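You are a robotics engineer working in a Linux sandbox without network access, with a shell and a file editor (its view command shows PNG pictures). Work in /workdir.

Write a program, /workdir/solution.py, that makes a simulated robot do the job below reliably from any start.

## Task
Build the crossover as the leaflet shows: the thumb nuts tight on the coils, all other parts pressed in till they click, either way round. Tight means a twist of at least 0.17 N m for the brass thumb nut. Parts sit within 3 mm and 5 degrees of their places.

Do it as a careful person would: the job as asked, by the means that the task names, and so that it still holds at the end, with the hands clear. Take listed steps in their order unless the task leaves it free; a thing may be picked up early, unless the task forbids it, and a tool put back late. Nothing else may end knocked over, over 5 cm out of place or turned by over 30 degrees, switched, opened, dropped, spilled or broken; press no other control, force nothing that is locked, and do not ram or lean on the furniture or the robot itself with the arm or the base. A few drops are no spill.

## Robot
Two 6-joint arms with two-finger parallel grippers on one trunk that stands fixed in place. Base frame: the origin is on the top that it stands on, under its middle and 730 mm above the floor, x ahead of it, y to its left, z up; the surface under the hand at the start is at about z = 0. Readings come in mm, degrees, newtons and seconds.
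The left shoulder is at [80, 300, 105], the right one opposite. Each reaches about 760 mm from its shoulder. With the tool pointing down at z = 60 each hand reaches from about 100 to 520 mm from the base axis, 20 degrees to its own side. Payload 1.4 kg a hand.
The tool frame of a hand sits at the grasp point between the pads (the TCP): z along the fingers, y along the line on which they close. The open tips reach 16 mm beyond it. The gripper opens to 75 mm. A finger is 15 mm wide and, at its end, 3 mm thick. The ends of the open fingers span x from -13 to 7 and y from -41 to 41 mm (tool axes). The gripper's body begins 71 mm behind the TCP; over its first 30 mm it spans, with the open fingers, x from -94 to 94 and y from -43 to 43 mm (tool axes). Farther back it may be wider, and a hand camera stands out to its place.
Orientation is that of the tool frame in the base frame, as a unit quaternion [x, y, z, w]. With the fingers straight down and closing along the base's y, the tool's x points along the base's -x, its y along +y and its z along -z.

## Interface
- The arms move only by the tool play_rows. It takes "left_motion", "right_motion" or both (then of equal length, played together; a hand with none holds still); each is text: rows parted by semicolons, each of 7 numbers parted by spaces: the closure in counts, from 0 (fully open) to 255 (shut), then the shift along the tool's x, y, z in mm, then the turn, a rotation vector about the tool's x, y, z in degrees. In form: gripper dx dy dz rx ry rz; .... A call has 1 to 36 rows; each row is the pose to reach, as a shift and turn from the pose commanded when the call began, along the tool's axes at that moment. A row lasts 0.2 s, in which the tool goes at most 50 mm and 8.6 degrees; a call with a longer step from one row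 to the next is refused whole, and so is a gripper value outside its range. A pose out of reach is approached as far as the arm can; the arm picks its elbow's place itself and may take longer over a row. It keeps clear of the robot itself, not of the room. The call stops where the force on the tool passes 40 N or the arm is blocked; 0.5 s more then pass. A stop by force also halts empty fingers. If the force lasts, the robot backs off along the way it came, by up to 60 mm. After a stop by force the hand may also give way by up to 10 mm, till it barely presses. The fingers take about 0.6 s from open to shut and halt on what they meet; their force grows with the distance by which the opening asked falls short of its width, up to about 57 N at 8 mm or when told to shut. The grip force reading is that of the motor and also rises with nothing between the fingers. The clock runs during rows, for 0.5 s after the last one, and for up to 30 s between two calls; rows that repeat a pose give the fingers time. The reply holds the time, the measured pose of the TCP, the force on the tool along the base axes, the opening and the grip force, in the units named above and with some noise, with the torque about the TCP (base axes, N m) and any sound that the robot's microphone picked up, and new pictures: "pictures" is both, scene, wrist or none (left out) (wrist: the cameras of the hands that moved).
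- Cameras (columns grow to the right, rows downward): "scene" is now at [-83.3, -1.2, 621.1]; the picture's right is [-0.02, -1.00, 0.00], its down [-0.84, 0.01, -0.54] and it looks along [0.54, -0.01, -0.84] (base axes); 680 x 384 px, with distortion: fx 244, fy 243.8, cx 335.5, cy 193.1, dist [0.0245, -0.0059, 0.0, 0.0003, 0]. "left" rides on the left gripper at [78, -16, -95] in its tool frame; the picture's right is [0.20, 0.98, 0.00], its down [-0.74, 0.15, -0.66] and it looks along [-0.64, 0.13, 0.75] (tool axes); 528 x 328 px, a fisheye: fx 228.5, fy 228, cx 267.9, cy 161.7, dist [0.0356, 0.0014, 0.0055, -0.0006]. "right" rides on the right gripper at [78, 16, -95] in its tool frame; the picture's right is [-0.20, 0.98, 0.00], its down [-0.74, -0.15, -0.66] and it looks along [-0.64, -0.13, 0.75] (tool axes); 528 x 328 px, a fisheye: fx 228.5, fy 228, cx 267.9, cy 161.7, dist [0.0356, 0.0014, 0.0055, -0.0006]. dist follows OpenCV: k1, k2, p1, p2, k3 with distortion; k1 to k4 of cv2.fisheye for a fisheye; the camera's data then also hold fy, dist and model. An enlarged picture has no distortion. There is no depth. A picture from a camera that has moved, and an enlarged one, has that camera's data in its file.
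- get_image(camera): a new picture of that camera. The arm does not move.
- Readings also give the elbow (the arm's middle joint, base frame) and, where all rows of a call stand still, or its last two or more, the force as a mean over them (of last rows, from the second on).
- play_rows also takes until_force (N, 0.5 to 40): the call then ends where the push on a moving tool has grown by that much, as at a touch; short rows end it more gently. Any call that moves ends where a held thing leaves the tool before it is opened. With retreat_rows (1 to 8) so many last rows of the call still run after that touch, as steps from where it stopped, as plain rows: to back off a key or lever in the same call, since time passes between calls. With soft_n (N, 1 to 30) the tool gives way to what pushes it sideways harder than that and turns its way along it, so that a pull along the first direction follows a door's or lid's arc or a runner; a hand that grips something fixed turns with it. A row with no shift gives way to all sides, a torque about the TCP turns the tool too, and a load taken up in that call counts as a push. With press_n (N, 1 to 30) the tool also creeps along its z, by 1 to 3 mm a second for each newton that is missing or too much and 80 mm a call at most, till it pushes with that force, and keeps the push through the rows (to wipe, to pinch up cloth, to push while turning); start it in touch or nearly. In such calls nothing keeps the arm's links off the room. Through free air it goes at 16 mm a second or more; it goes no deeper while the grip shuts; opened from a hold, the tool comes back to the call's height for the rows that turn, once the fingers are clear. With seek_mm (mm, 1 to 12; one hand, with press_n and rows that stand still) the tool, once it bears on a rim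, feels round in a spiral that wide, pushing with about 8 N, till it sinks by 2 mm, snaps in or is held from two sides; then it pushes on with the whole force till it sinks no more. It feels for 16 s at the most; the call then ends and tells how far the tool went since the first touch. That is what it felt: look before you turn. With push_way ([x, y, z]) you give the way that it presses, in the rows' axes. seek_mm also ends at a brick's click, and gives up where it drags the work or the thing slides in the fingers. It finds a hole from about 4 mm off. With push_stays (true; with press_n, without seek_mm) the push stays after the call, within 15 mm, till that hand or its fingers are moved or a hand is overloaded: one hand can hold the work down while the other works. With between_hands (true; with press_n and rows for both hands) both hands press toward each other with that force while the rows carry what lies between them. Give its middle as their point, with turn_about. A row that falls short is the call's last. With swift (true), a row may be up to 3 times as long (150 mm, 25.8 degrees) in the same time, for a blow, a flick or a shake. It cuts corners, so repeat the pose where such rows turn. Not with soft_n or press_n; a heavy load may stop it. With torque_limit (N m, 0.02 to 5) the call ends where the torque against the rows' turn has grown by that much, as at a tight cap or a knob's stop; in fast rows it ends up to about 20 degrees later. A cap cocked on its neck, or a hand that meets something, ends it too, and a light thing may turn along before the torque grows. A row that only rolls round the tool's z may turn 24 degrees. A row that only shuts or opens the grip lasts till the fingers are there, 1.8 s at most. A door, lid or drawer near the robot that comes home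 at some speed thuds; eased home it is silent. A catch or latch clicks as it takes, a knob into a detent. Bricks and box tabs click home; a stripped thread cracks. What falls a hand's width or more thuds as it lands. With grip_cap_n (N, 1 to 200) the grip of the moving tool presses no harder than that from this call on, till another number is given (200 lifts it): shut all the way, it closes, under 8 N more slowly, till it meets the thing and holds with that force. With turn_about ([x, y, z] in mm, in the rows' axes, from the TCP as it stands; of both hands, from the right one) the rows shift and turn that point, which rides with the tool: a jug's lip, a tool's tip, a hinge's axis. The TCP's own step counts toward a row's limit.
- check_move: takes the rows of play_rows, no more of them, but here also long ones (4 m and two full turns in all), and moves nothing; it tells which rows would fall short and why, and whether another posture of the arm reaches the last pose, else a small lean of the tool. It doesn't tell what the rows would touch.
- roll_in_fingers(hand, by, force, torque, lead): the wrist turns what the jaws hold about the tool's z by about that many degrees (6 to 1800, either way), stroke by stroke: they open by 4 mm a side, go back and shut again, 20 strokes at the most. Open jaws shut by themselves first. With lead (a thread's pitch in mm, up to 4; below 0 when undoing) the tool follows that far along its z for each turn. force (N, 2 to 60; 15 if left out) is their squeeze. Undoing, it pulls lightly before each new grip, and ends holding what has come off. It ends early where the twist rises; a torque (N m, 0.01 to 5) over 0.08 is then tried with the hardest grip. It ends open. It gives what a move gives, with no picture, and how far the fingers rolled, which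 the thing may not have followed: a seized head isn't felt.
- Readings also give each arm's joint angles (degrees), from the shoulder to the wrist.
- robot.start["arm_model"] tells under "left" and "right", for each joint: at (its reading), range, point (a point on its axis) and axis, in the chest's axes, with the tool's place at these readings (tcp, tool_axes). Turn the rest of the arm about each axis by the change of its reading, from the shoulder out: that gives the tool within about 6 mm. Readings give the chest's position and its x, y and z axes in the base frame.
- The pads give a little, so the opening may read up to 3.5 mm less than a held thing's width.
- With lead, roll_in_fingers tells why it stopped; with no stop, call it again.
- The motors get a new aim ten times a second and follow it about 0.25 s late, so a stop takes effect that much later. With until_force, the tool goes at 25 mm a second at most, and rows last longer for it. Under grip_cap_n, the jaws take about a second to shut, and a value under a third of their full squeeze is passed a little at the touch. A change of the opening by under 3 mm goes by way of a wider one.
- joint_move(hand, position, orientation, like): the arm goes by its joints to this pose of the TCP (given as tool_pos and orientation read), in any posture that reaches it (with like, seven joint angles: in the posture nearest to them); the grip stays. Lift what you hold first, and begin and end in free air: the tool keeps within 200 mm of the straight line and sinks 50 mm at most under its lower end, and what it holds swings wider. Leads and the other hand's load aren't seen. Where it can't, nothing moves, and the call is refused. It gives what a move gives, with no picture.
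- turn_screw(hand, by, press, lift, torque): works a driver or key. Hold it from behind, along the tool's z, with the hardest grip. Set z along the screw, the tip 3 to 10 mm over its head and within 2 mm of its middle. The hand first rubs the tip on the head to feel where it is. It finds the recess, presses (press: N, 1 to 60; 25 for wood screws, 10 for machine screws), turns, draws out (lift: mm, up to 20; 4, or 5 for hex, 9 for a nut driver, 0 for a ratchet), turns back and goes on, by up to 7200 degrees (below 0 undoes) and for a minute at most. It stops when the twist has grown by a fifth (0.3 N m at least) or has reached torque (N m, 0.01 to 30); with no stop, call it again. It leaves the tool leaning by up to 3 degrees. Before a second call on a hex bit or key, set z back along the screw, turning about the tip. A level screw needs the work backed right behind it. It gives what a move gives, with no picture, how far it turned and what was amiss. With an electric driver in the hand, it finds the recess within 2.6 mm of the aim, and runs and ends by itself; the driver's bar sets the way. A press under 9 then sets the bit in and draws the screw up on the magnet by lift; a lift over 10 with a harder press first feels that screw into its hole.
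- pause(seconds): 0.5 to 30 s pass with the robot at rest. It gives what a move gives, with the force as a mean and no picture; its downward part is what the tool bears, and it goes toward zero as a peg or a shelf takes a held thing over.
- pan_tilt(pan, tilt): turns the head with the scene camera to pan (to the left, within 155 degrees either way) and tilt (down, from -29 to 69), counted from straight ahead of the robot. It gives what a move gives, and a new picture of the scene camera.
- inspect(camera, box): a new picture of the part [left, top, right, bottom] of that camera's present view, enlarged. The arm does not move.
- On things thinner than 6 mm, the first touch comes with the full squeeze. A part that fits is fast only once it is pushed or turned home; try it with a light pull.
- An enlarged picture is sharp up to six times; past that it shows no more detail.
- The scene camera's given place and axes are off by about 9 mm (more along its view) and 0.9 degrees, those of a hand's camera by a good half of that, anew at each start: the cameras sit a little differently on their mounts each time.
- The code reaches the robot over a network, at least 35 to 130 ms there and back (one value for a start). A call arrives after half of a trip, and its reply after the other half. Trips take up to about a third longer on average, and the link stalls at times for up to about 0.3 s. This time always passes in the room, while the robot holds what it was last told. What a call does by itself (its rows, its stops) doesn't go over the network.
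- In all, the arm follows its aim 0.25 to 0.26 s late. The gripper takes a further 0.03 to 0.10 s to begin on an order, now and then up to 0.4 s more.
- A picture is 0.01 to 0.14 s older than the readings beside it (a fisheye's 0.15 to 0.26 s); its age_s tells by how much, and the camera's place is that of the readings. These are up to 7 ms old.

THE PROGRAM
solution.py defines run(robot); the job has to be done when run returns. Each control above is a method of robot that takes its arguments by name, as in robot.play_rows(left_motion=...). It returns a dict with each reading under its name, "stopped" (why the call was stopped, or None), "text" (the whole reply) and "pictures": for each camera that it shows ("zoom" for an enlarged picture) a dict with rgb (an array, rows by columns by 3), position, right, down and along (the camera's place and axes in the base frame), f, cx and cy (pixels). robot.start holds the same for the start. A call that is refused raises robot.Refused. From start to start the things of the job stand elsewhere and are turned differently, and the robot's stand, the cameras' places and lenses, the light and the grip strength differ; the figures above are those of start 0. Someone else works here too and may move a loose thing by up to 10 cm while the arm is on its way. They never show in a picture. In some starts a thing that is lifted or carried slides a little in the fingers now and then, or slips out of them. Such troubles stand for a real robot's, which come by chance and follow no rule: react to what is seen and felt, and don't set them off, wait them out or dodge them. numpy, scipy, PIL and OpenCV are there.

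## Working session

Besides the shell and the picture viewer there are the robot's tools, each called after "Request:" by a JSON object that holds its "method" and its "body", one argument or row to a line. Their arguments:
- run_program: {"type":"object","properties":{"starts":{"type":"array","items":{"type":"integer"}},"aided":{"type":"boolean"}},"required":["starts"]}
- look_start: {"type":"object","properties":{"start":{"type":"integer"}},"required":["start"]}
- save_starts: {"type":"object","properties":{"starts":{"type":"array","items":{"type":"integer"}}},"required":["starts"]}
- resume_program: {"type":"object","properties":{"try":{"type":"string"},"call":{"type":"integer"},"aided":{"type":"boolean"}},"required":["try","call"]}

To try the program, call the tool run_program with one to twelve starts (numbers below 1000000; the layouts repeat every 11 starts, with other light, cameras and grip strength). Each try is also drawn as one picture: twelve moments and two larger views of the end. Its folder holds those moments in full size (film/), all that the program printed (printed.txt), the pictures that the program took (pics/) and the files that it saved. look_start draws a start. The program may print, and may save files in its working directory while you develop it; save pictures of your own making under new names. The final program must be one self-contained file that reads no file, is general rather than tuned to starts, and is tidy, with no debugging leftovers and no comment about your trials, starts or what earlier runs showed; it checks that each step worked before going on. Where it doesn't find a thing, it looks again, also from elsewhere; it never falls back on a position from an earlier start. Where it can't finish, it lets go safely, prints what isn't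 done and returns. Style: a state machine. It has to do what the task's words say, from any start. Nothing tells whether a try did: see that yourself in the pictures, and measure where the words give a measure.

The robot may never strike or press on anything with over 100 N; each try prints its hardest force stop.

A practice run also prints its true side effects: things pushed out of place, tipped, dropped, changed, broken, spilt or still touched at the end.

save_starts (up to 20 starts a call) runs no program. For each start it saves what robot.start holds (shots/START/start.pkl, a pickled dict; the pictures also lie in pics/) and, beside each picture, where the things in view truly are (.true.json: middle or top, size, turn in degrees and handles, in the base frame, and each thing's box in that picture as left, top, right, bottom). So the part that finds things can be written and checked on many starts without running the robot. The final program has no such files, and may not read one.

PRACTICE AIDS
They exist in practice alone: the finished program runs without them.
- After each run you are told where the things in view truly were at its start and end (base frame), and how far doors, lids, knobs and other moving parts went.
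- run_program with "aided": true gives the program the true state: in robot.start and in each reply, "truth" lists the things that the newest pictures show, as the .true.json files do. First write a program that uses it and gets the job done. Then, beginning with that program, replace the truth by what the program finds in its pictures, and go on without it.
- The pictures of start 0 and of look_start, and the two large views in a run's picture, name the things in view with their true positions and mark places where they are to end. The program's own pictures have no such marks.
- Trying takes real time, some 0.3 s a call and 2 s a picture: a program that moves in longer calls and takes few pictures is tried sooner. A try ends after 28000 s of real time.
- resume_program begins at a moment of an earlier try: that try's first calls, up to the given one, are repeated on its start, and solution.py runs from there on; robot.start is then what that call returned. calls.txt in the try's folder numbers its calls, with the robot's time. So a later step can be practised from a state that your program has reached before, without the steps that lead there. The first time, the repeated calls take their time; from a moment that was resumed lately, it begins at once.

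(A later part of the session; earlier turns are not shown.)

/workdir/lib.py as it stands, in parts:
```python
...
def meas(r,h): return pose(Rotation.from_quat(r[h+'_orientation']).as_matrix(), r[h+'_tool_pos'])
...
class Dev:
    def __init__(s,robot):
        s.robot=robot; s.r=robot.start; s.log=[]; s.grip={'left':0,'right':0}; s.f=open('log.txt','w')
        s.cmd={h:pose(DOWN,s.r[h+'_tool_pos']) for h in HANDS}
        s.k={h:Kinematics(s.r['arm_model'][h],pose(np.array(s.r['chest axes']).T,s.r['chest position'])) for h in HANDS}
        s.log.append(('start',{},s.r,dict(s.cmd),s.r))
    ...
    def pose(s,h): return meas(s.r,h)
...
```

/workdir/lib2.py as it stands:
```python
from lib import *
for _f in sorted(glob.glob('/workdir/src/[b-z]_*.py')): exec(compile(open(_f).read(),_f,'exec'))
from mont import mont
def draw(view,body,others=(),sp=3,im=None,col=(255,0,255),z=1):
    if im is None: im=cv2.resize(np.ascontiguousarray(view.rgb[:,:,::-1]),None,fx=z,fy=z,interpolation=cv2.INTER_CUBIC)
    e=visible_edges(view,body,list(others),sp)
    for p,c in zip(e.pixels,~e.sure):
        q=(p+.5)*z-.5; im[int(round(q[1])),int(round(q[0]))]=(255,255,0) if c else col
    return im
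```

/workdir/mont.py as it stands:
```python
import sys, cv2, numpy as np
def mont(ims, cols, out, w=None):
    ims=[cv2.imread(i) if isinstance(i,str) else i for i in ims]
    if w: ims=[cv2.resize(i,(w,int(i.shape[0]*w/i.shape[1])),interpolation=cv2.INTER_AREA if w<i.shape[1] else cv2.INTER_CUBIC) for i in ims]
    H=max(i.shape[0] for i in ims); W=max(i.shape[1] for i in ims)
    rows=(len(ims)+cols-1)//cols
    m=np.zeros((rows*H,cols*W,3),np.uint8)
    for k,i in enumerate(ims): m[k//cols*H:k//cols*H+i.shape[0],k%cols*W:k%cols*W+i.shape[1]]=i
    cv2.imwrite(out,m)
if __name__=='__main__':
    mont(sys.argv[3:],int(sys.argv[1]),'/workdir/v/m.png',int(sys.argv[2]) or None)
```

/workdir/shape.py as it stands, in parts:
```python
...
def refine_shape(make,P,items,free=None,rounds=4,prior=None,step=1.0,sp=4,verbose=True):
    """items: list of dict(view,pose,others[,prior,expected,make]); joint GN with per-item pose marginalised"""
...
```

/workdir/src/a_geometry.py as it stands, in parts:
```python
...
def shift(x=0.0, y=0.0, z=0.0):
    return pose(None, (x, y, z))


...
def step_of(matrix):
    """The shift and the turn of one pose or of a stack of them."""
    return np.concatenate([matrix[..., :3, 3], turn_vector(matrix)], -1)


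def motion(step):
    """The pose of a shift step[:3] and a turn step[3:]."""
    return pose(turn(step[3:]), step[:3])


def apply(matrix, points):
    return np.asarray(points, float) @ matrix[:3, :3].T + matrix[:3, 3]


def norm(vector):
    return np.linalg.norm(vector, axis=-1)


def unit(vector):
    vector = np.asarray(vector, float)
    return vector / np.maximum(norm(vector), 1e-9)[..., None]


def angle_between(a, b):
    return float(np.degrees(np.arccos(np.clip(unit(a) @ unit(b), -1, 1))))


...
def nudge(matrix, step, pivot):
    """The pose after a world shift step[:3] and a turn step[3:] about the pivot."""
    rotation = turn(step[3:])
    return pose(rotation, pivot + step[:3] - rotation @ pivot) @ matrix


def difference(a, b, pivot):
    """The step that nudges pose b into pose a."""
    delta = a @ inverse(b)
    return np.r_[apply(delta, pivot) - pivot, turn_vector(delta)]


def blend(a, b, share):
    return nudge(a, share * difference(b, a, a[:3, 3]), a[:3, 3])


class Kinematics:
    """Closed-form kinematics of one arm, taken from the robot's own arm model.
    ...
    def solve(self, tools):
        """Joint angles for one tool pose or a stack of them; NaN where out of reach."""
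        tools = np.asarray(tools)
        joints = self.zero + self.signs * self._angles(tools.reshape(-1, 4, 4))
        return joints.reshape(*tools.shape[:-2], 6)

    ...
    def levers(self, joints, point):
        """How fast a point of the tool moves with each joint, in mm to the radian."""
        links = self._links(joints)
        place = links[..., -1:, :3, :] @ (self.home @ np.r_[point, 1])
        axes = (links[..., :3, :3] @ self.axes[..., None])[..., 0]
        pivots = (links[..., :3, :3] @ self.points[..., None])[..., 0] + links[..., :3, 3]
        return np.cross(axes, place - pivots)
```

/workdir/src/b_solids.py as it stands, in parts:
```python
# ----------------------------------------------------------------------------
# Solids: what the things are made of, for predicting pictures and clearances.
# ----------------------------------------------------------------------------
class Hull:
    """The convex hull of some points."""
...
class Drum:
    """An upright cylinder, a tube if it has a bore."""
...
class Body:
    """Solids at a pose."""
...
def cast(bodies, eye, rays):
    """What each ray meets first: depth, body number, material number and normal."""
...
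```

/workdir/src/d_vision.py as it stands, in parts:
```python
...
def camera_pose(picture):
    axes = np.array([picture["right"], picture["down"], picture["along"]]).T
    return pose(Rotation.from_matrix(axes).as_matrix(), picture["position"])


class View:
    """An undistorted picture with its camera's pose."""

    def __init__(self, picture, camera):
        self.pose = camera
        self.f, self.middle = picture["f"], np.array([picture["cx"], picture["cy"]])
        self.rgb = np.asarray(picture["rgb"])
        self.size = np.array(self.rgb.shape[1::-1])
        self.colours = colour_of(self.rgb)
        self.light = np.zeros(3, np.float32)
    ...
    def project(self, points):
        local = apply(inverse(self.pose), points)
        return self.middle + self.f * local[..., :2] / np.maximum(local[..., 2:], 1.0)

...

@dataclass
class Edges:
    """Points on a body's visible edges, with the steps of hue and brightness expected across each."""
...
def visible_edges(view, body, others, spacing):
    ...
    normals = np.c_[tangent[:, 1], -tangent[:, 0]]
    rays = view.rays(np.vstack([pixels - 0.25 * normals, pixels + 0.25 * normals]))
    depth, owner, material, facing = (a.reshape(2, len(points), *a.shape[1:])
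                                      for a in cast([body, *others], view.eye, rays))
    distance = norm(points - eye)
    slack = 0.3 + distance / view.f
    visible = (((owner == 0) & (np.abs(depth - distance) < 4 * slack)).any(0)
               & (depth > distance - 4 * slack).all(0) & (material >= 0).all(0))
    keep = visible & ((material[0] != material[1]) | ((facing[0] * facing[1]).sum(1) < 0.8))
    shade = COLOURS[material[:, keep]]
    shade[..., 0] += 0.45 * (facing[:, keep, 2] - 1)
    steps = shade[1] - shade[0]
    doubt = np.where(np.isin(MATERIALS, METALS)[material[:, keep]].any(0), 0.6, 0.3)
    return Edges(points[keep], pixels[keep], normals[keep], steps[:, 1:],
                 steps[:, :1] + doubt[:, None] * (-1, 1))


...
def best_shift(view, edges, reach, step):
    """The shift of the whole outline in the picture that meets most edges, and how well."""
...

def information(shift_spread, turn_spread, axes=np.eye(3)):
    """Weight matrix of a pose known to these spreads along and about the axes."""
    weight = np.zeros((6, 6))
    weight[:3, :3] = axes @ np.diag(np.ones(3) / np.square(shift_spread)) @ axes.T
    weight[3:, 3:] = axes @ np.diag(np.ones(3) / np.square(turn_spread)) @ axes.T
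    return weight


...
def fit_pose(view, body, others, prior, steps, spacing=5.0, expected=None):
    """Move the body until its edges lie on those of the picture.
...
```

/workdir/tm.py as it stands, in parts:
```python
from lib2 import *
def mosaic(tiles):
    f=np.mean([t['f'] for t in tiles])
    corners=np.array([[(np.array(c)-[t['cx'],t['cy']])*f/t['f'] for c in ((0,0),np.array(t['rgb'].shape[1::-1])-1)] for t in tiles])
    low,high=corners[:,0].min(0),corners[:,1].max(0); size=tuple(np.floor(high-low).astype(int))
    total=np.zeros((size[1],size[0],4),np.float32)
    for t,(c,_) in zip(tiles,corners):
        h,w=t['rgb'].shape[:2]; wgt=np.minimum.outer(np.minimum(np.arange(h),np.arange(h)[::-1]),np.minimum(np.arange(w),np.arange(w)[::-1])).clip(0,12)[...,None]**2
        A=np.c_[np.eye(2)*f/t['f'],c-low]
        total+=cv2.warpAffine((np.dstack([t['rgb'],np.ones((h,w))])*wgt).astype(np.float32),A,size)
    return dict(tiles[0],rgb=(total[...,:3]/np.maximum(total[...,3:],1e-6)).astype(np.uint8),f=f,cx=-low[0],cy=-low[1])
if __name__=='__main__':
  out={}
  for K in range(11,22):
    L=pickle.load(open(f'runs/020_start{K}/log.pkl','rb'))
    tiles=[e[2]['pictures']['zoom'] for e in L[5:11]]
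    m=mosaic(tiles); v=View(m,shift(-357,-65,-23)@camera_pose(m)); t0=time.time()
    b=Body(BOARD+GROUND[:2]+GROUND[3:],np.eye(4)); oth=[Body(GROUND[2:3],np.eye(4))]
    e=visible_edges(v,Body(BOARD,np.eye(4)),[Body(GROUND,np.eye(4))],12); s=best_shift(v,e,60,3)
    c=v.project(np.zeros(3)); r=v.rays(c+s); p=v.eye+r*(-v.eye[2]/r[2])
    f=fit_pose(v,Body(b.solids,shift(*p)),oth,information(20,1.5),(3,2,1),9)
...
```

```bash
cd /workdir; cat > src/f_room.py <<'E'


# ----------------------------------------------------------------------------
# The hand's shape, and the room that there is for it.
# ----------------------------------------------------------------------------

TIP, FULL_OPENING = 16.0, 75.0
FINGER_SECTIONS = np.array([  # z, back x, front x, thickness
    (TIP, -1.0, 3.0, 1.0), (14, -5.8, 7, 2.8), (-13, -29.5, 7, 6.9), (-30, -41.3, 7, 13.5), (-57, -80, 7, 33)])


def finger_solids(opening):
    """Both fingers in the tool's frame, from the tips backwards."""
    def corners(section, side):
        z, back, front, thickness = section
        inner = opening / 2 + 0.03 * (TIP - z)
        rear = thickness if z > 0 else thickness / 2
        return [(x, side * y, z) for x, depth in ((back, rear), (front, thickness)) for y in (inner, inner + depth)]

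    return [Hull("finger", corners(a, side) + corners(b, side))
            for a, b in zip(FINGER_SECTIONS, FINGER_SECTIONS[1:]) for side in (-1, 1)]


def lattice(low, high, spacing):
    """Points that fill a box, its corners included."""
    ticks = [np.linspace(a, b, int(np.ceil((b - a) / spacing)) + 1) for a, b in zip(low, high)]
    return np.stack(np.meshgrid(*ticks), -1).reshape(-1, len(low))


def hand_points(opening, camera):
    """Points on the hand and along its camera's line of sight, in the tool's frame."""
    fingers = []
    for z in (TIP, 14, 10, 5, -1, -7, -13, -21, -30, -43, -57):
        back, front, thickness = (np.interp(-z, -FINGER_SECTIONS[:, 0], FINGER_SECTIONS[:, i]) for i in (1, 2, 3))
        fingers.append(lattice((back, opening / 2, z), (front, opening / 2 + thickness, z), 6 - 0.16 * z))
    fingers = np.vstack(fingers)
    return np.vstack([fingers, fingers * (1, -1, 1),
                      lattice((-94, -43, -71), (5, 43, -71), 15), lattice((-94, -43, -101), (5, 43, -101), 45),
                      lattice((-80, -35, -220), (-10, 35, -140), 80),
                      lattice(camera + (-12, -16, -26), camera + (22, 16, 8), 17),
                      np.linspace(camera, (0, 0, 0), 12)])


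def furniture_solids():
    """What stands round the table: a workbench, a case, the robot's mast and the arms' bases."""
    return [box("wood", (600, 300), TABLE_TOP, 92, (-212, 522)), box("black", (400, 300), TABLE_TOP, 150, (335, -563)),
            Drum("black", 55, TABLE_TOP, 600, (-362, -55)),
            *(Drum("black", 60, TABLE_TOP, 170, (-297, y)) for y in (235, -365)),
            *(box("black", (90, 200), TABLE_TOP, 0, (-297, y)) for y in (235, -365))]


class Room:
    """A height map of all that the hands must keep clear of."""

    CELL = 2.0
    LOW, HIGH = np.array([-440, -640]), np.array([420, 620])

    def __init__(self, fixed):
        self.fixed = np.full(((self.HIGH - self.LOW) / self.CELL).astype(int), TABLE_TOP, np.float32)
        for body in [*fixed, Body(furniture_solids(), np.eye(4))]:
            self._paint(self.fixed, body)
        self.furnish([])

    def _cells(self, points):
        cells = ((points[..., :2] - self.LOW) / self.CELL).astype(int)
        return np.clip(cells, 0, np.array(self.fixed.shape) - 1)

    def _paint(self, heights, body):
        for solid in body.solids:
            cells = self._cells(apply(body.pose, solid.points))
            cells = lattice(cells.min(0), cells.max(0), 1).round().astype(int)
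            points = np.c_[self.LOW + self.CELL * (cells + 0.5), np.zeros(len(cells))]
            eye = points.mean(0) + 5e4 * Z
            rays = unit(points - eye)
            depth = cast([Body([solid], body.pose)], eye, rays)[0]
            heights[tuple(cells.T)] = np.maximum(heights[tuple(cells.T)], eye[2] + depth * rays[:, 2])

    def furnish(self, parts):
        """Put these parts on the map in place of the earlier ones."""
        heights = self.fixed.copy()
        for part in parts:
            self._paint(heights, part)
        self.maps = np.stack([cv2.dilate(heights, cv2.getStructuringElement(cv2.MORPH_ELLIPSE, (size, size)))
                              for size in (3, 9)])

    def clearance(self, poses, points):
        """Least height of a body's points over the map, with a narrow and a wide berth sideways."""
        placed = points @ poses[..., :3, :3].swapaxes(-1, -2) + poses[..., None, :3, 3]
        cells = self._cells(placed)
        return (placed[..., 2] - self.maps[:, cells[..., 0], cells[..., 1]]).min(-1)
E
cat > src/g_arm.py <<'E'


# ----------------------------------------------------------------------------
# The arms. Their readings are off by degrees, so each is calibrated against the
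# board, and from then on is told where to go in the board's frame.
# ----------------------------------------------------------------------------

class Trouble(Exception):
    """A step did not work."""


class Calibration:
    """Where the tool truly is for given joint readings.

    The rows of its values are the joints' offsets, their flex under gravity,
    their play under gravity and under friction, and errors of the base and the tool.
    """

    SPREADS = np.array([[2.5] * 6, [2] * 6, [0.4] * 6, [0.15] * 6, [15, 15, 8, 0.3, 0.3, 1.5], [1, 1, 1, 0.4, 0.4, 0.4]])
    MASS_CENTRE = (-30, 0, -90)

    def __init__(self, kinematics, mount):
        self.kinematics, self.mount = kinematics, mount
        self.base, self.residual = np.eye(4), np.eye(4)
        self.values = np.zeros((6, 6))
        self.samples = []

    def _bend(self, joints, play, values):
        load = -self.kinematics.levers(joints, self.MASS_CENTRE)[..., 2] / 300
        return values[0] + values[1] * load + values[2] * np.tanh(30 * load) + values[3] * play

    def _model(self, joints, play, values):
        bent = self.kinematics.tool(joints + self._bend(joints, play, values))
        return self.base @ motion(values[4]) @ bent @ motion(values[5])

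    def tool(self, joints, play=0.0):
        return self.residual @ self._model(joints, play, self.values)

    def joints(self, tools, play=0.0, rounds=3):
        """The readings at which the tool truly has these poses."""
        base = self.residual @ self.base @ motion(self.values[4])
        bent = self.kinematics.solve(inverse(base) @ tools @ inverse(motion(self.values[5])))
        joints = bent - self.values[0]
        for _ in range(rounds):
            joints = bent - self._bend(joints, play, self.values)
        return joints

    def add(self, joints, play, camera):
        """Fit the values anew with one more pose of the camera."""
        self.samples.append((joints, play, camera))
        joints, play, cameras = (np.array(column) for column in zip(*self.samples))
        seen = self.mount @ inverse(cameras)

        def misfit(flat):
            values = flat.reshape(6, 6)
            errors = step_of(seen @ self._model(joints, play, values)) / np.repeat((0.6, 0.2), 3)
            return np.r_[errors.ravel(), (values / self.SPREADS).ravel()]

        fit = least_squares(misfit, self.values.ravel(), x_scale=self.SPREADS.ravel(), loss="soft_l1",
                            f_scale=2.5, max_nfev=10)
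        self.values = fit.x.reshape(6, 6)
        log('  calib', np.abs(fit.fun[:-36].reshape(-1, 6)).max(0) * np.repeat((0.6, 0.2), 3))  #DEV


class Arm:
    """One arm with its gripper and its camera."""

    PARK = np.array([0, -50, 110, 50, 90, 0.0])
    STIFFNESS = np.array([80, 80, 80, 9, 10, 8.0])  # N m to the radian
    FRICTION = np.array([0.15, 0.25, 0.25, 0.25, 0.2, 0.2])  # degrees by which a joint trails its command
    PLAY = 0.13

    def __init__(self, robot, hand):
        start = robot.start
        self.robot, self.hand = robot, hand
        self.kinematics = Kinematics(start["arm_model"][hand],
                                     pose(np.array(start["chest axes"]).T, start["chest position"]))
        self.lens = start["pictures"][hand]
        self.command = self._measured(start)
        self.calibration = Calibration(self.kinematics, inverse(self.command) @ camera_pose(self.lens))
        self.joints = self.aim = self.kinematics.solve(self.command)
        self.play, self.sag, self.lead = np.zeros((3, 6))
        self.closure, self.parked, self.clicked = 0.0, False, False
        self._note(start)

    def _measured(self, reply):
        return pose(Rotation.from_quat(reply[f"{self.hand}_orientation"]).as_matrix(), reply[f"{self.hand}_tool_pos"])

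    def _play_at(self, joints):
        return np.clip(self.play + (joints - self.joints) / self.PLAY, -1, 1)

    def _note(self, reply):
        joints = self.kinematics.solve(self._measured(reply))
        self.play, self.joints = self._play_at(joints), joints
        self.opening = reply[f"{self.hand}_gripper_width"]
        self.moment = np.array(reply[f"{self.hand}_moment"])
        self.stopped = reply.get("stopped")
        self.clicked |= "snap" in str(reply.get("heard"))

    @property
    def tool(self):
        return self.calibration.tool(self.joints, self.play)

    @property
    def goal(self):
        """The pose that it was last sent to."""
        return self.calibration.tool(self.aim, self.play)

    @property
    def camera(self):
        return self.tool @ self.calibration.mount

    def fingers(self, tool):
        return Body(finger_solids(self.opening), tool)

    def points(self, opening):
        return hand_points(opening, self.calibration.mount[:3, 3])

    def margin(self, tools):
        return self.kinematics.margin(self.calibration.joints(tools, rounds=1))

    def rows(self, path, reach=40.0, swing=8.0):
        """Joint angles along a path, so spaced that no row goes or turns too far."""
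        rows = []
        for start, end in zip(path, path[1:]):
            shares = np.linspace(0, 1, 17)
            tools = self.kinematics.tool(start + shares[:, None] * (end - start))
            steps = step_of(inverse(tools[:-1]) @ tools[1:])
            length = np.r_[0, np.cumsum(np.maximum(norm(steps[:, :3]) / reach, norm(steps[:, 3:]) / swing))]
            marks = np.linspace(0, length[-1], max(1, int(np.ceil(length[-1]))) + 1)[1:]
            rows += [start + share * (end - start) for share in np.interp(marks, length, shares)]
        return rows

    def send(self, rows, closures=None, **options):
        """Play rows of commanded joint angles."""
        tools = self.kinematics.tool(np.array(rows))
        closures = np.broadcast_to(self.closure if closures is None else closures, len(rows))
        self.parked = False
        for batch in np.array_split(np.arange(len(rows)), -(-len(rows) // 36)):
            table = np.c_[closures[batch], step_of(inverse(self.command) @ tools[batch])]
            text = ";".join(" ".join(f"{number:.3f}" for number in row) for row in table)
            reply = self.robot.play_rows(**{f"{self.hand}_motion": text}, **options)
            self._note(reply)
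            self.closure, self.command = closures[batch[-1]], tools[batch[-1]]
            track(self, reply)  #DEV
            if self.stopped or any("out of reach" in key for key in reply):
                self.command, self.aim = self._measured(reply), self.joints
                self.lead = -self.sag
                self.stopped = self.stopped or "out of reach"
                return

    def follow(self, path, reach=40.0, push=0.0, free=True, **options):
        """Go through these joint readings, pushing down with so many newtons at the end.

        In free air, what is left of the way is taken as the arm's sag and is made up for from then on.
        """
        path = np.array(path)
        if np.isnan(path).any():
            raise Trouble("a pose is out of reach")
        way = path[-1] - self.joints
        load = np.degrees(-push * self.kinematics.levers(path[-1], (0, 0, TIP))[:, 2] / 1000 / self.STIFFNESS)
        lead = self.FRICTION * np.clip(way / 0.08, -1, 1) + load
        leads = np.linspace(self.lead, lead, len(path) + 1)[1:] if push else lead
        rows = self.rows([self.kinematics.solve(self.command), *(path + self.sag + leads)], reach)
        self.aim, self.lead = path[-1], lead
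        self.send(rows + rows[-1:], **options)
        if self.stopped:
            raise Trouble(f"the {self.hand} arm was stopped: {self.stopped}")
        if free and not push:
            self.sag = self.sag + np.clip(self.aim - self.joints, -1.5, 1.5)

    def glide(self, tool, speed=100.0, **options):
        """Go straight to a pose, at so many mm a second."""
        start = self.goal
        count = int(norm(tool[:3, 3] - start[:3, 3]) / (0.2 * speed)) + 1
        tools = np.array([blend(start, tool, (step + 1) / count) for step in range(count)])
        play = self._play_at(self.calibration.joints(tool, self.play))
        self.follow(self.calibration.joints(tools, play), **options)

    def settle(self, tool, within, speed=100.0):
        """Go to a pose in free air and correct till the readings agree."""
        for _ in range(4):
            self.glide(tool, speed)
            if norm((self.tool - tool)[:3, 3]) < within:
                break

    def travel(self, joints, room, points):
        """Go by the joints, drawing the arm up and in as far as it takes to stay clear."""
        best = None
        for share in (0, 0.08, 0.16, 0.3, 0.5):
            ends = np.array([self.joints, joints])
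            drawn = ends + share * (self.PARK - ends) * (0, 1, 1, 0, 0, 0)
            path = np.array([ends[0], *drawn, ends[1]] if share else ends)
            room_left = room.clearance(self.calibration.tool(np.array([ends[0], *self.rows(path, 10, 4)])), points)[1]
            spare = room_left.min() - min(20, room_left[0] - 2, room_left[-1] - 2)
            if best is None or spare > best[0] + 2:
                best = spare, path
            if spare >= 0:
                break
        log('  travel', self.hand, 'share', share, 'spare', round(best[0], 1))  #DEV
        self.follow(best[1][1:])

    def park(self, room=None):
        """Rest high up, out of the way of the other arm and of the scene camera."""
        if self.parked:
            return
        self.calibration.residual = np.eye(4)
        if room:
            self.travel(self.PARK, room, self.points(self.opening))
        else:
            self.follow([self.PARK])
        self.command = self.kinematics.tool(self.PARK + self.sag)
        self._note(self.robot.joint_move(
            hand=self.hand, position=self.command[:3, 3].tolist(),
            orientation=Rotation.from_matrix(self.command[:3, :3]).as_quat().tolist()))
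        self.parked, self.lead = True, np.zeros(6)

    @staticmethod
    def closure_for(opening):
        return float(np.clip(255 * (1 - opening / FULL_OPENING), 0, 255))

    def grip(self, opening):
        """Open or shut the fingers where they are."""
        self.send([self.kinematics.solve(self.command)], self.closure_for(opening))

    def look(self, point, radius):
        """An enlarged picture of what lies within a radius of a point."""
        local = apply(inverse(self.camera), point)
        centre = np.array([self.lens["cx"], self.lens["cy"]])
        middle = centre + self.lens["f"] * np.radians(angle_between(local, Z)) * unit(local[:2])
        size = np.array(self.lens["rgb"].shape[1::-1])
        half = np.clip(self.lens["f"] * np.arctan(radius / norm(local)), 44, size.min() / 2)
        middle = np.clip(middle, half, size - half)
        reply = self.robot.inspect(camera=self.hand, box=[int(edge) for edge in (*(middle - half), *(middle + half))])
        return View(reply["pictures"]["zoom"], self.camera)
E
python - <<'E'
s=open('/workdir/src/d_vision.py').read()
old=s[s.index("def information("):s.index("@dataclass\nclass Fit")]
new='''def information(shift_spread, turn_spread, axes=np.eye(3), about=np.zeros(3)):
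    """Weight matrix of a pose known to these spreads along and about the axes, at a point off its origin."""
    local = np.block([[axes.T, axes.T @ np.radians(np.cross(np.eye(3), about)).T], [np.zeros((3, 3)), axes.T]])
    local /= np.r_[np.ones(3) * shift_spread, np.ones(3) * turn_spread][:, None]
    return local.T @ local


'''
s=s.replace(old,new)
s=s.replace('''class View:
    """An undistorted''','''def mosaic(tiles):
    """One picture made of overlapping enlargements from the same camera."""
    f = np.mean([tile["f"] for tile in tiles])
    corners = np.array([(np.array([(0, 0), tile["rgb"].shape[1::-1]]) - (tile["cx"], tile["cy"])) * f / tile["f"]
                        for tile in tiles])
    low = corners.min((0, 1))
    width, height = (corners.max((0, 1)) - low - 1).astype(int)
    total = np.zeros((height, width, 4), np.float32)
    for tile, corner in zip(tiles, corners[:, 0]):
        inset = [np.minimum(np.arange(size), np.arange(size)[::-1]) for size in tile["rgb"].shape[:2]]
        weight = np.minimum(np.minimum.outer(*inset), 12)[..., None] ** 2
        layer = np.dstack([tile["rgb"] * weight, weight]).astype(np.float32)
        total += cv2.warpAffine(layer, np.c_[np.eye(2) * f / tile["f"], corner - low], (width, height))
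    rgb = (total[..., :3] / np.maximum(total[..., 3:], 1e-6)).astype(np.uint8)
    return dict(tiles[0], rgb=rgb, f=f, cx=-low[0], cy=-low[1])


class View:
    """An undistorted''')
s+='''

def search_pose(view, guesses, solids, others, reach, step, spacing=9.0):
    """Of some guessed poses, each shifted by up to so many pixels, the one that meets most edges."""
    best, found = -np.inf, guesses[0]
    for guess in guesses:
        edges = visible_edges(view, Body(solids, guess), others, spacing)
        if len(edges.points) >= 12:
            pixels, merit = best_shift(view, edges, reach, step)
            if merit > best:
                anchor = apply(guess, edges.points.mean(0))
                moved = view.eye + view.rays(view.project(anchor) + pixels) * norm(anchor - view.eye)
                best, found = merit, shift(*(moved - anchor)) @ guess
    return found
'''
open('/workdir/src/d_vision.py','w').write(s)
s=open('/workdir/lib.py').read()
if 'def log(' not in s:
    s+='''
def log(*a): print(*a)
def track(*a): pass
def keep(*a,**k): pass
'''
open('/workdir/lib.py','w').write(s)
E
cat > treg.py <<'E'
from lib2 import *
V=pickle.load(open('v/views2.pkl','rb')); Bi=shift(-357,-65,-23); rng=np.random.default_rng(0)
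def register(view,mount,around,rough,opening):
    def others(): return [Body(GROUND,np.eye(4)),Body(finger_solids(opening),view.pose@inverse(mount))]
    if rough:
        gs=[nudge(np.eye(4),np.r_[0,0,0,a*view.pose[:3,2]],view.eye) for a in (-4,0,4)]
        view.pose=inverse(search_pose(view,gs,BOARD,others(),48,3))@view.pose
    for steps in ((3,3,2),(1.3,.8)):
        f=fit_pose(view,Body(BOARD,np.eye(4)),others(),information(20,3,about=around),steps,6); view.pose=inverse(f.pose)@view.pose
    return f
mounts={}
for o in V[::2]:
    mount=inverse(meas(o[4],o[1]))@camera_pose(o[2]); C=Bi@camera_pose(o[2]); v=View(o[2],shift(*rng.normal(0,8,3))@C); t=time.time()
    f=register(v,mount,np.zeros(3),True,75); t=time.time()-t
    T=v.pose@inverse(mount); S=finger_solids(75); oth=[Body(BOARD,np.eye(4)),Body(GROUND,np.eye(4))]
    g=search_pose(v,[T],S[:6],oth,24,2,5)
    ff=fit_pose(v,Body(S[:6],g),oth,information(5,.4),(2,1.3,.8),4,T)
    print(o[0],o[1],'sup',round(f.support,2),round(f.evidence),difference(v.pose,Bi@o[3],T[:3,3]),round(t,1),'finger',round(ff.support,2),step_of(inverse(T)@ff.pose))
E
python treg.py
```

```text
005_start3 left sup 0.88 2660 [-0.14  0.   -0.03  0.   -0.04  0.02] 1.3 finger 0.62 [2.96 0.23 2.47 0.27 0.15 0.1 ]
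005_start3 left sup 0.92 1823 [-0.02 -0.17  0.23  0.13  0.02  0.02] 0.8 finger 0.59 [ 3.05 -0.25  1.99 -0.   -0.02 -0.31]
005_start3 left sup 0.91 3468 [ 0.06 -0.06  0.02  0.03  0.04 -0.  ] 1.4 finger 0.61 [ 2.92 -0.11  2.12  0.44  0.25 -0.1 ]
005_start3 left sup 0.91 2989 [ 0.17  0.05 -0.12 -0.07  0.08 -0.01] 1.2 finger 0.59 [ 2.78 -0.53  1.46  0.52  0.22  0.2 ]
005_start3 left sup 0.85 2624 [ 0.25  0.13  0.   -0.09  0.13 -0.01] 1.3 finger 0.67 [ 2.97 -0.28  1.88  0.41  0.13 -0.05]
005_start3 left sup 0.93 3564 [ 0.07  0.07  0.   -0.06  0.05 -0.  ] 1.4 finger 0.58 [ 2.48 -0.46  1.85  0.39  0.33  0.03]
005_start3 left sup 0.93 3562 [-0.03 -0.05 -0.    0.04 -0.    0.02] 1.3 finger 0.6 [ 3.36  0.64 -0.95  0.41 -0.72  0.88]
005_start3 left sup 0.88 2455 [-0.02  0.05 -0.14 -0.04 -0.01  0.01] 0.8 finger 0.59 [ 2.72 -0.63  2.21 -0.16 -0.01 -0.24]
005_start3 left sup 0.88 2687 [-0.13 -0.06 -0.3  -0.05 -0.07  0.02] 1.0 finger 0.6 [ 2.51 -0.11  1.96 -0.15 -0.09 -0.29]
005_start3 left sup 0.92 3530 [-0.06 -0.07 -0.08  0.06 -0.01 -0.01] 1.2 finger 0.64 [ 3.41  0.86 -0.45  0.56 -0.53  1.02]
005_start3 left sup 0.81 2626 [-0.01  0.   -0.04  0.02  0.02  0.  ] 1.2 finger 0.64 [ 2.89  0.28  1.84  0.21 -0.21  0.04]
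005_start3 right sup 0.92 2980 [-0.04 -0.13 -0.19  0.08 -0.01 -0.01] 1.2 finger 0.72 [-5.86  1.36 -1.58 -0.26  0.26  0.15]
005_start3 right sup 0.83 1354 [-0.31 -0.31 -0.48  0.16 -0.21  0.09] 0.7 finger 0.6 [-5.38 -0.11  0.14 -0.71  0.42 -0.68]
005_start3 right sup 0.84 1956 [-0.35  0.04 -0.34  0.06 -0.14 -0.15] 0.9 finger 0.67 [-4.06  0.88 -1.99 -0.29 -0.   -0.21]
005_start3 right sup 0.83 1520 [-0.25 -0.01 -0.45  0.08 -0.17 -0.01] 0.9 finger 0.62 [-5.2   0.71 -0.59 -0.13  0.12  0.14]
005_start3 right sup 0.87 1973 [ 0.03 -0.12  0.21 -0.02  0.08 -0.  ] 0.9 finger 0.63 [-4.29  0.44 -1.54 -0.19  0.14 -0.14]
005_start3 right sup 0.91 2210 [-0.22  0.07 -0.25  0.02 -0.11 -0.04] 0.8 finger 0.67 [-5.78  0.37 -1.41 -0.36  0.24  0.29]
005_start3 right sup 0.81 1424 [ 0.34 -0.35  0.58  0.    0.21  0.1 ] 0.7 finger 0.68 [-4.1   0.99 -1.46 -0.66  0.15 -0.34]
005_start3 right sup 0.84 1960 [-0.19 -0.12 -0.31  0.11 -0.14  0.03] 0.9 finger 0.5 [-5.86 -0.16 -1.73 -0.39 -0.59 -0.09]
005_start3 right sup 0.85 1746 [ 0.35 -0.22  0.31  0.03  0.18  0.03] 1.0 finger 0.68 [-3.58  0.84 -1.49 -0.72 -0.07 -0.44]
005_start3 right sup 0.78 1224 [ 1.28  0.11  0.06 -0.16  0.85  0.12] 1.1 finger 0.34 [-4.57  0.95 -0.7  -0.18 -0.17 -0.31]
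005_start3 right sup 0.91 3701 [ 0.01  0.01 -0.06 -0.02  0.    0.  ] 1.5 finger 0.73 [-5.57  1.28 -0.91 -0.6   0.16 -0.26]
005_start9 left sup 0.86 2305 [-0.15  0.02  0.09 -0.   -0.02 -0.01] 1.0 finger 0.58 [-1.63  1.9   0.21 -0.56 -0.34 -0.09]
005_start9 left sup 0.85 2243 [-0.1  -0.02  0.01  0.01 -0.05  0.01] 1.0 finger 0.61 [-1.65  2.31  0.5  -0.17 -0.29  0.42]
005_start9 left sup 0.9 3219 [ 0.03 -0.07  0.09  0.04  0.05  0.02] 1.1 finger 0.6 [-1.66  0.71 -1.73  0.04 -0.64  0.84]
005_start9 left sup 0.84 2533 [-0.07 -0.2  -0.09  0.1  -0.07  0.08] 1.0 finger 0.63 [-1.71  1.64  0.69 -0.29 -0.43 -0.07]
005_start9 left sup 0.86 2594 [-0.3  -0.11 -0.05  0.06 -0.13  0.06] 1.1 finger 0.52 [-2.08  1.67  0.31 -0.31 -0.11 -0.18]
005_start9 left sup 0.9 2880 [-0.11 -0.13 -0.12  0.06 -0.06  0.04] 1.1 finger 0.56 [-1.9   1.28  0.42 -0.42 -0.4  -0.33]
005_start9 left sup 0.91 1921 [-0.16 -0.27  0.16  0.15 -0.08  0.03] 0.6 finger 0.68 [-2.43  1.83  0.18 -0.29 -0.45 -0.18]
005_start9 left sup 0.87 2996 [-0.1  -0.2  -0.03  0.09 -0.04  0.06] 1.1 finger 0.67 [-1.65  1.6  -1.72  0.2  -0.86  0.96]
005_start9 left sup 0.93 3284 [-0.12 -0.1   0.09  0.05 -0.06  0.01] 1.1 finger 0.67 [-1.41  1.71 -0.94  0.05 -0.89  0.8 ]
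005_start9 left sup 0.91 3296 [ 0.01 -0.15  0.13  0.09  0.04  0.03] 1.0 finger 0.62 [-1.57  1.78 -0.78 -0.05 -0.98  0.56]
005_start9 left sup 0.77 1677 [-0.12  0.16  0.4   0.    0.08 -0.03] 0.9 finger 0.6 [-2.1   1.94  1.02 -0.73 -0.51 -0.45]
005_start9 right sup 0.27 -1583 [ 0.09 40.27 -0.2  -0.9   0.04  0.2 ] 1.0 finger 0.58 [10.43 -1.44 -1.44 -0.19 -0.49 -0.29]
005_start9 right sup 0.17 -2483 [ -6.19 -32.23 -21.23   5.44  -7.49  -0.39] 0.9 finger 0.6 [ 7.59 -0.6  -1.79  0.4  -0.34  0.29]
005_start9 right sup 0.85 3181 [-0.02 -0.14 -0.09  0.05 -0.01  0.  ] 1.0 finger 0.65 [10.23 -1.87 -0.87 -0.09 -0.17 -0.49]
005_start9 right sup 0.79 2391 [ 0.23 -0.04  0.09  0.03  0.14  0.01] 0.8 finger 0.59 [ 7.47 -2.34 -1.47  0.26 -0.22 -0.19]
005_start9 right sup 0.85 2462 [-0.   -0.06  0.06  0.03  0.04  0.  ] 0.9 finger 0.57 [ 7.82 -1.69 -1.85 -0.01 -0.59  0.05]
005_start9 right sup 0.3 -535 [-0.11 -0.15 -0.28  0.2  -0.03 -0.05] 0.8 finger 0.71 [10.01 -1.19 -1.07  0.04 -0.54 -0.11]
005_start9 right sup 0.87 2213 [-0.06  0.03 -0.28  0.02 -0.05 -0.03] 0.7 finger 0.61 [ 8.39 -0.57 -1.29  0.19 -0.55  0.3 ]
005_start9 right sup 0.64 783 [ 0.14 -0.12 -0.07  0.09  0.07  0.06] 0.8 finger 0.62 [ 8.31 -0.32 -2.15  0.05 -0.49  0.07]
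005_start9 right sup 0.79 3025 [-0.01 -0.04 -0.09  0.02 -0.   -0.01] 1.1 finger 0.68 [10.2  -0.77 -1.63  0.06 -0.47  0.19]
005_start9 right sup 0.89 2991 [-0.17 -0.06 -0.25  0.05 -0.08 -0.03] 1.0 finger 0.67 [ 9.85 -0.3  -1.32  0.07 -0.5   0.16]
005_start9 right sup 0.82 2030 [-0.08  0.05 -0.19  0.03 -0.03 -0.01] 1.0 finger 0.57 [ 8.86  0.27 -1.08  0.57 -0.47  0.55]
```

```bash
cd /workdir; cat > tf.py <<'E'
from lib2 import *
V=pickle.load(open('v/views2.pkl','rb')); Bi=shift(-357,-65,-23); ims=[]
for o in (V[2],V[30],V[70],V[80]):
    mount=inverse(meas(o[4],o[1]))@camera_pose(o[2]); v=View(o[2],Bi@o[3])
    T=v.pose@inverse(mount); S=finger_solids(75); oth=[Body(BOARD,np.eye(4)),Body(GROUND,np.eye(4))]
    g=search_pose(v,[T],S[:6],oth,30,2,5)
    ff=fit_pose(v,Body(S[:6],g),oth,information(5,.4),(2,1.3,.8),4,T)
    v.rgb=(255*(v.rgb/255)**.6).astype(np.uint8)
    ims.append(draw(v,Body(S,ff.pose),oth,2,z=2)[500:])
mont(ims,2,'v/m.png')
E
python tf.py
```

```text
(no output)
```

View /workdir/v/m.png

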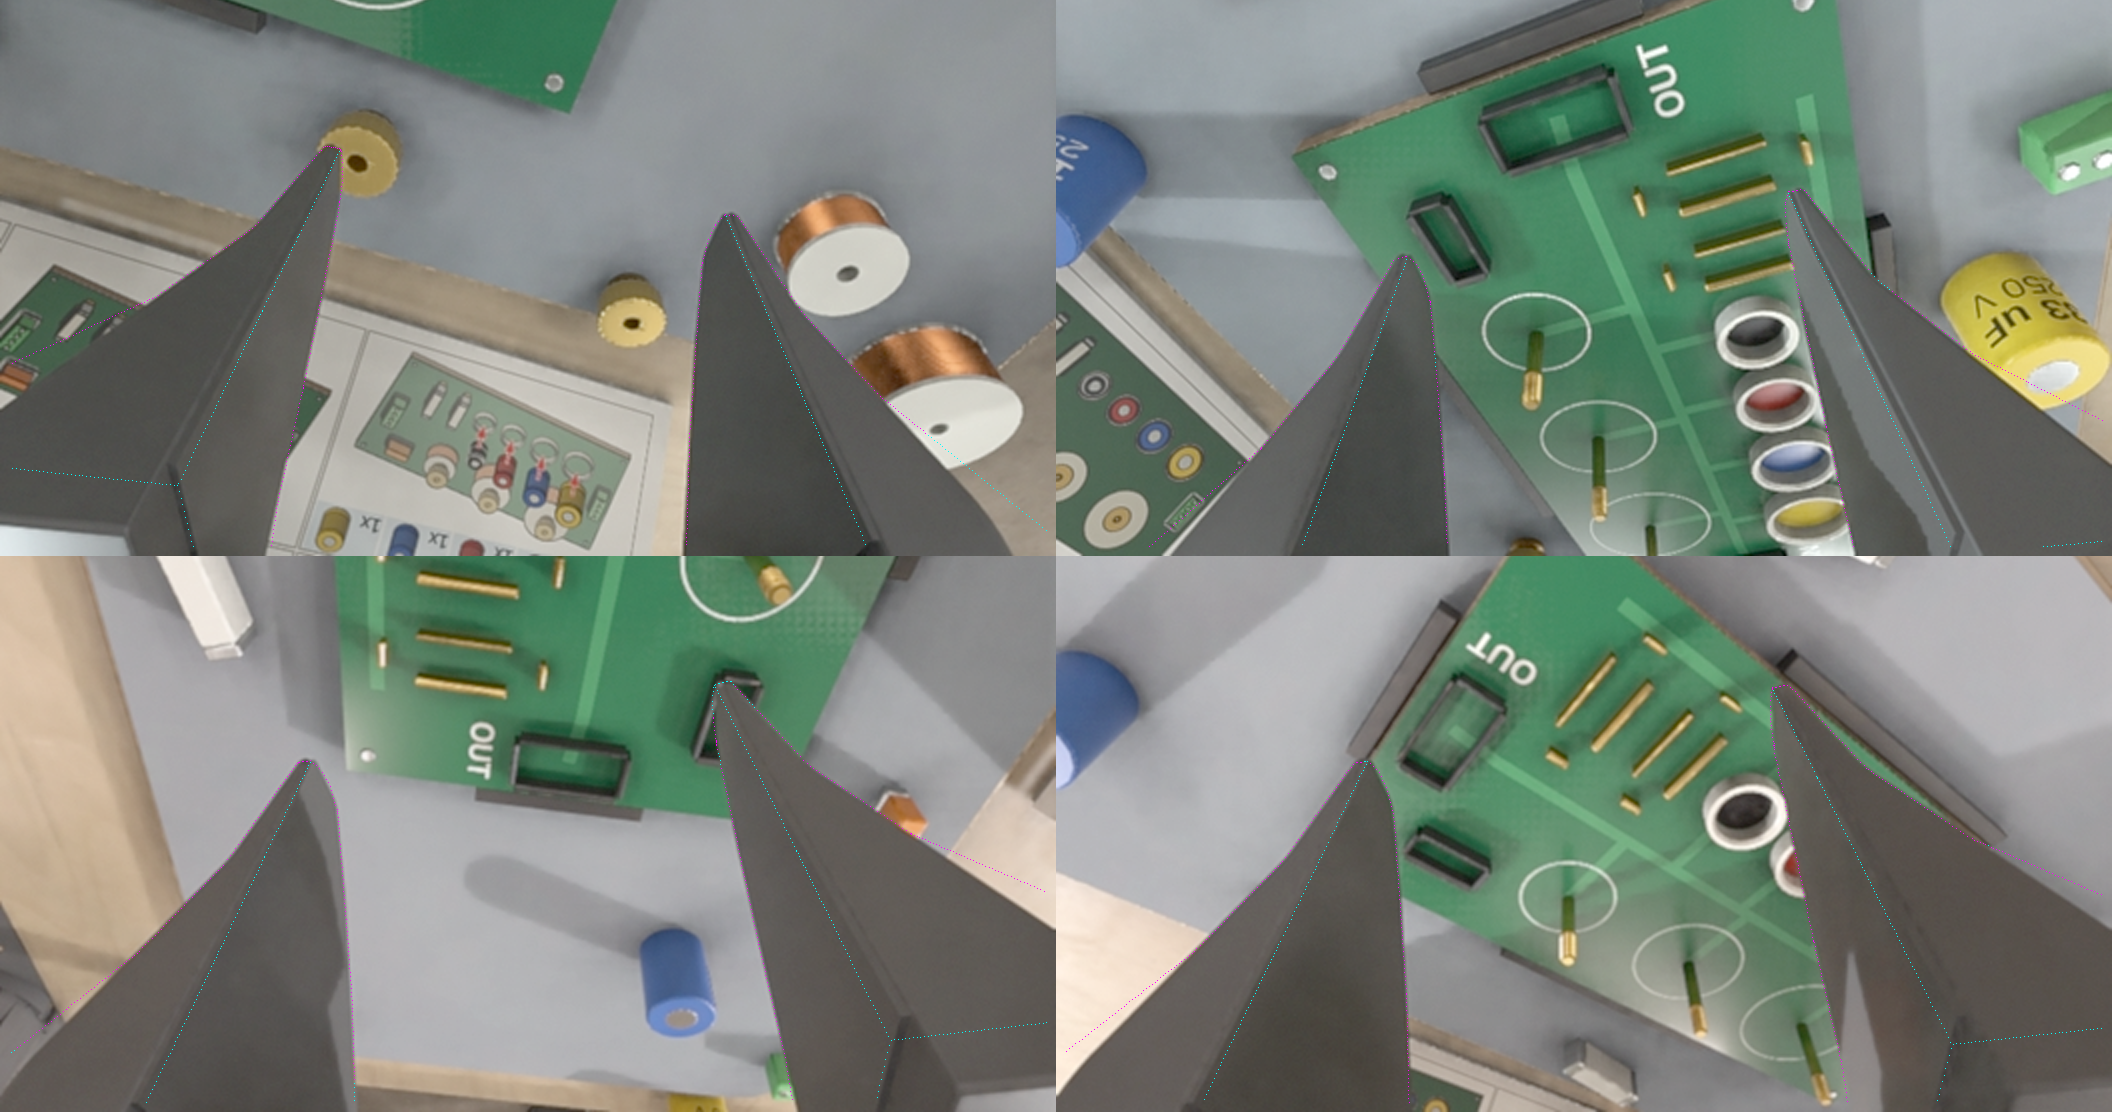

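```bash
cd /workdir; python - <<'E'
s=open('/workdir/src/d_vision.py').read()
s=s.replace('''    keep = visible & ((material[0] != material[1]) | ((facing[0] * facing[1]).sum(1) < 0.8))
''','''    crease = ((facing[0] * facing[1]).sum(1) < 0.8) & (material[0] != MATERIALS.index("finger"))
    keep = visible & ((material[0] != material[1]) | crease)
''')
open('/workdir/src/d_vision.py','w').write(s)
E
cat > tf2.py <<'E'
from shape import *
V=pickle.load(open('v/views2.pkl','rb')); Bi=shift(-357,-65,-23); items=[]
P=dict(z1=14,z2=0,z3=-13,z4=-30,b0=-1,b1=-5.8,b2=-18,b3=-29.5,b4=-41.3,f0=3,f2=7,f3=7,f4=7,t0=1,t1=2.8,t2=4.9,t3=6.9,t4=13.5,lean=.03*40,gap=0)
def make(p):
    p=dict(p,z0=16,f1=7)
    def c(i,s):
        z=p[f'z{i}']; inner=37.5+p['gap']+p['lean']*(16-z)/40; t=p[f't{i}']
        return [(x,s*y,z) for x,d in ((p[f'b{i}'],min(t,2.)),(p[f'f{i}'],t)) for y in (inner,inner+d)]
    return [Hull('finger',c(i,s)+c(i+1,s)) for i in range(4) for s in (-1,1)]
S=make(P)
for o in V[1::3]:
    mount=inverse(meas(o[4],o[1]))@camera_pose(o[2]); v=View(o[2],Bi@o[3])
    T=v.pose@inverse(mount); oth=[Body(BOARD,np.eye(4)),Body(GROUND,np.eye(4))]
    g=search_pose(v,[T],S,oth,36,2,5)
    ff=fit_pose(v,Body(S,g),oth,information(6,.4),(2,1.3),4,T)
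    items.append(dict(view=v,pose=ff.pose,others=oth,prior=information(6,.4),expected=T,key=o[:2]))
P=refine_shape(make,P,items,[k for k in P if k not in('gap','z2','z4')],rounds=7,step=.8)
for it in items: print(it['key'],round(it['support'],2),step_of(inverse(it['expected'])@it['pose']))
ims=[]
for it in items[2::8]:
    v=it['view']; v.rgb=(255*(v.rgb/255)**.6).astype(np.uint8); ims.append(draw(v,Body(make(P),it['pose']),it['others'],2,z=2)[500:])
mont(ims,2,'v/m.png')
E
time python tf2.py
```

```text
0 0.627 0.83
1 0.641 0.33
2 0.63 1.04
3 0.628 1.11
4 0.633 1.73
5 0.631 2.4
6 0.63 0.96
{'z1': 14.47, 'z3': -11.69, 'b0': -0.99, 'b1': -4.65, 'b2': -19.6, 'b3': -29.35, 'b4': -44.44, 'f0': 1.45, 'f2': 6.43, 'f3': 6.6, 'f4': 6.8, 't0': 0.55, 't1': 2.87, 't2': 5.21, 't3': 6.63, 't4': 13.17, 'lean': 1.84}
('005_start3', 'left') 0.73 [ 2.38 -0.47  1.61  0.09  0.4  -0.51]
('005_start3', 'left') 0.63 [ 2.83 -0.21  1.65  0.33  0.52 -0.37]
('005_start3', 'left') 0.65 [ 2.4  -0.28  1.72  0.4   0.57 -0.11]
('005_start3', 'left') 0.6 [ 2.47 -0.22  1.42  0.56  0.58  0.37]
('005_start3', 'left') 0.54 [ 2.61 -0.29  1.63 -0.08  0.32 -0.29]
('005_start3', 'left') 0.6 [ 2.45 -0.2   1.34 -0.28  0.29 -0.52]
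('005_start3', 'left') 0.6 [ 2.71 -0.25  2.16  0.09  0.34 -0.33]
('005_start3', 'right') 0.72 [-5.99  1.32 -2.09 -0.23  0.18  0.13]
('005_start3', 'right') 0.73 [-4.99  0.79 -1.57  0.07  0.27  0.35]
('005_start3', 'right') 0.63 [-5.26  0.73 -1.2  -0.18  0.29  0.18]
('005_start3', 'right') 0.67 [-4.48  0.99 -2.   -0.01  0.04  0.19]
('005_start3', 'right') 0.69 [-4.16  0.99 -1.91 -0.6   0.29 -0.27]
('005_start3', 'right') 0.66 [-6.53  1.01 -1.64 -0.38  0.25  0.35]
('005_start3', 'right') 0.37 [-4.4   1.24 -2.01 -0.12  0.15 -0.01]
('005_start3', 'right') 0.82 [-6.    1.28 -1.48 -0.26  0.41 -0.04]
('005_start9', 'left') 0.62 [-1.67  1.97 -0.21 -0.63  0.01 -0.27]
('005_start9', 'left') 0.52 [ 0.53  1.87 -8.48 -2.81 -0.57 -1.2 ]
('005_start9', 'left') 0.51 [-2.22  1.5  -0.18 -0.6   0.   -0.53]
('005_start9', 'left') 0.55 [-2.43  1.22 -0.01 -0.15 -0.23 -0.29]
('005_start9', 'left') 0.69 [-2.14  1.08 -0.29 -0.42 -0.   -0.33]
('005_start9', 'left') 0.67 [-1.77  1.84 -0.03 -0.08 -0.29 -0.24]
('005_start9', 'left') 0.58 [-2.17  2.06  0.57 -0.75 -0.31 -0.31]
('005_start9', 'right') 0.54 [ 7.38 -0.42 -1.03  0.35 -0.32  0.28]
('005_start9', 'right') 0.66 [10.19 -1.74 -1.48  0.11  0.13 -0.19]
('005_start9', 'right') 0.63 [ 9.77 -0.4  -2.04  0.17 -0.22  0.46]
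('005_start9', 'right') 0.7 [ 9.9  -1.   -1.61  0.29 -0.33  0.26]
('005_start9', 'right') 0.66 [ 9.27 -0.38 -1.3   0.3  -0.19  0.36]
('005_start9', 'right') 0.68 [10.06 -0.64 -2.17  0.3  -0.32  0.49]
('005_start9', 'right') 0.6 [ 7.93 -1.63 -1.97  0.28 -0.07  0.1 ]
real	0m15.444s
user	0m14.693s
sys	0m1.208s
```

```bash
cd /workdir; cat > tf3.py <<'E'
from lib2 import *
V=pickle.load(open('v/views2.pkl','rb')); ims=[]
for key in (('005_start9','right'),('005_start3','left')):
    A=[o for o in V if o[:2]==key]
    for o in A[:22:3]: print(o[2]['f'],o[2]['cx'],o[2]['cy'],step_of(inverse(meas(o[4],o[1]))@camera_pose(o[2])),o[4][o[1]+'_gripper_width'])
    st=np.array([o[2]['rgb'] for o in A]).astype(float)
    ims.append(cv2.resize((np.clip(st.mean(0)*1.8,0,255)).astype(np.uint8)[280:,:,::-1],None,fx=3,fy=3,interpolation=cv2.INTER_CUBIC))
mont(ims,1,'v/m.png')
E
python tf3.py
```

```text
338.9 264.8 393.3 [ 79.61  15.96 -94.18 -29.52 -36.17  96.77] 75.1
338.9 264.8 393.3 [ 79.25  16.24 -93.83 -29.69 -36.08  96.84] 75.1
338.9 264.8 393.3 [ 76.59  15.09 -93.94 -29.48 -36.26  96.67] 75.1
338.9 264.8 393.3 [ 75.74  17.54 -94.08 -29.56 -36.13  96.71] 75.1
338.9 264.8 393.3 [ 77.53  16.93 -94.19 -29.41 -36.23  96.96] 75.1
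338.9 264.8 393.3 [ 78.01  17.   -94.09 -29.64 -36.28  96.83] 75.1
338.9 264.8 393.3 [ 79.21  16.9  -93.86 -29.59 -36.24  96.78] 75.1
338.9 264.8 393.3 [ 79.52  16.04 -94.12 -29.59 -36.27  96.76] 75.1
338.9 264.8 393.3 [ 78.08 -16.03 -94.75 -34.37 -27.87  74.8 ] 75.0
338.9 264.8 393.3 [ 77.58 -16.32 -94.6  -34.31 -27.97  74.75] 75.0
338.9 264.8 393.3 [ 77.57 -16.49 -94.99 -34.19 -27.89  74.75] 75.0
338.9 264.8 393.3 [ 77.21 -16.01 -95.03 -34.19 -27.96  74.68] 75.0
338.9 264.8 393.3 [ 78.1  -16.03 -94.99 -34.43 -27.97  74.7 ] 75.0
338.9 264.8 393.3 [ 78.7  -16.09 -94.75 -34.36 -28.03  74.76] 75.0
338.9 264.8 393.3 [ 78.28 -15.74 -95.19 -34.38 -28.    74.71] 75.0
338.9 264.8 393.3 [ 77.43 -16.49 -95.05 -34.24 -27.89  74.68] 75.0
```

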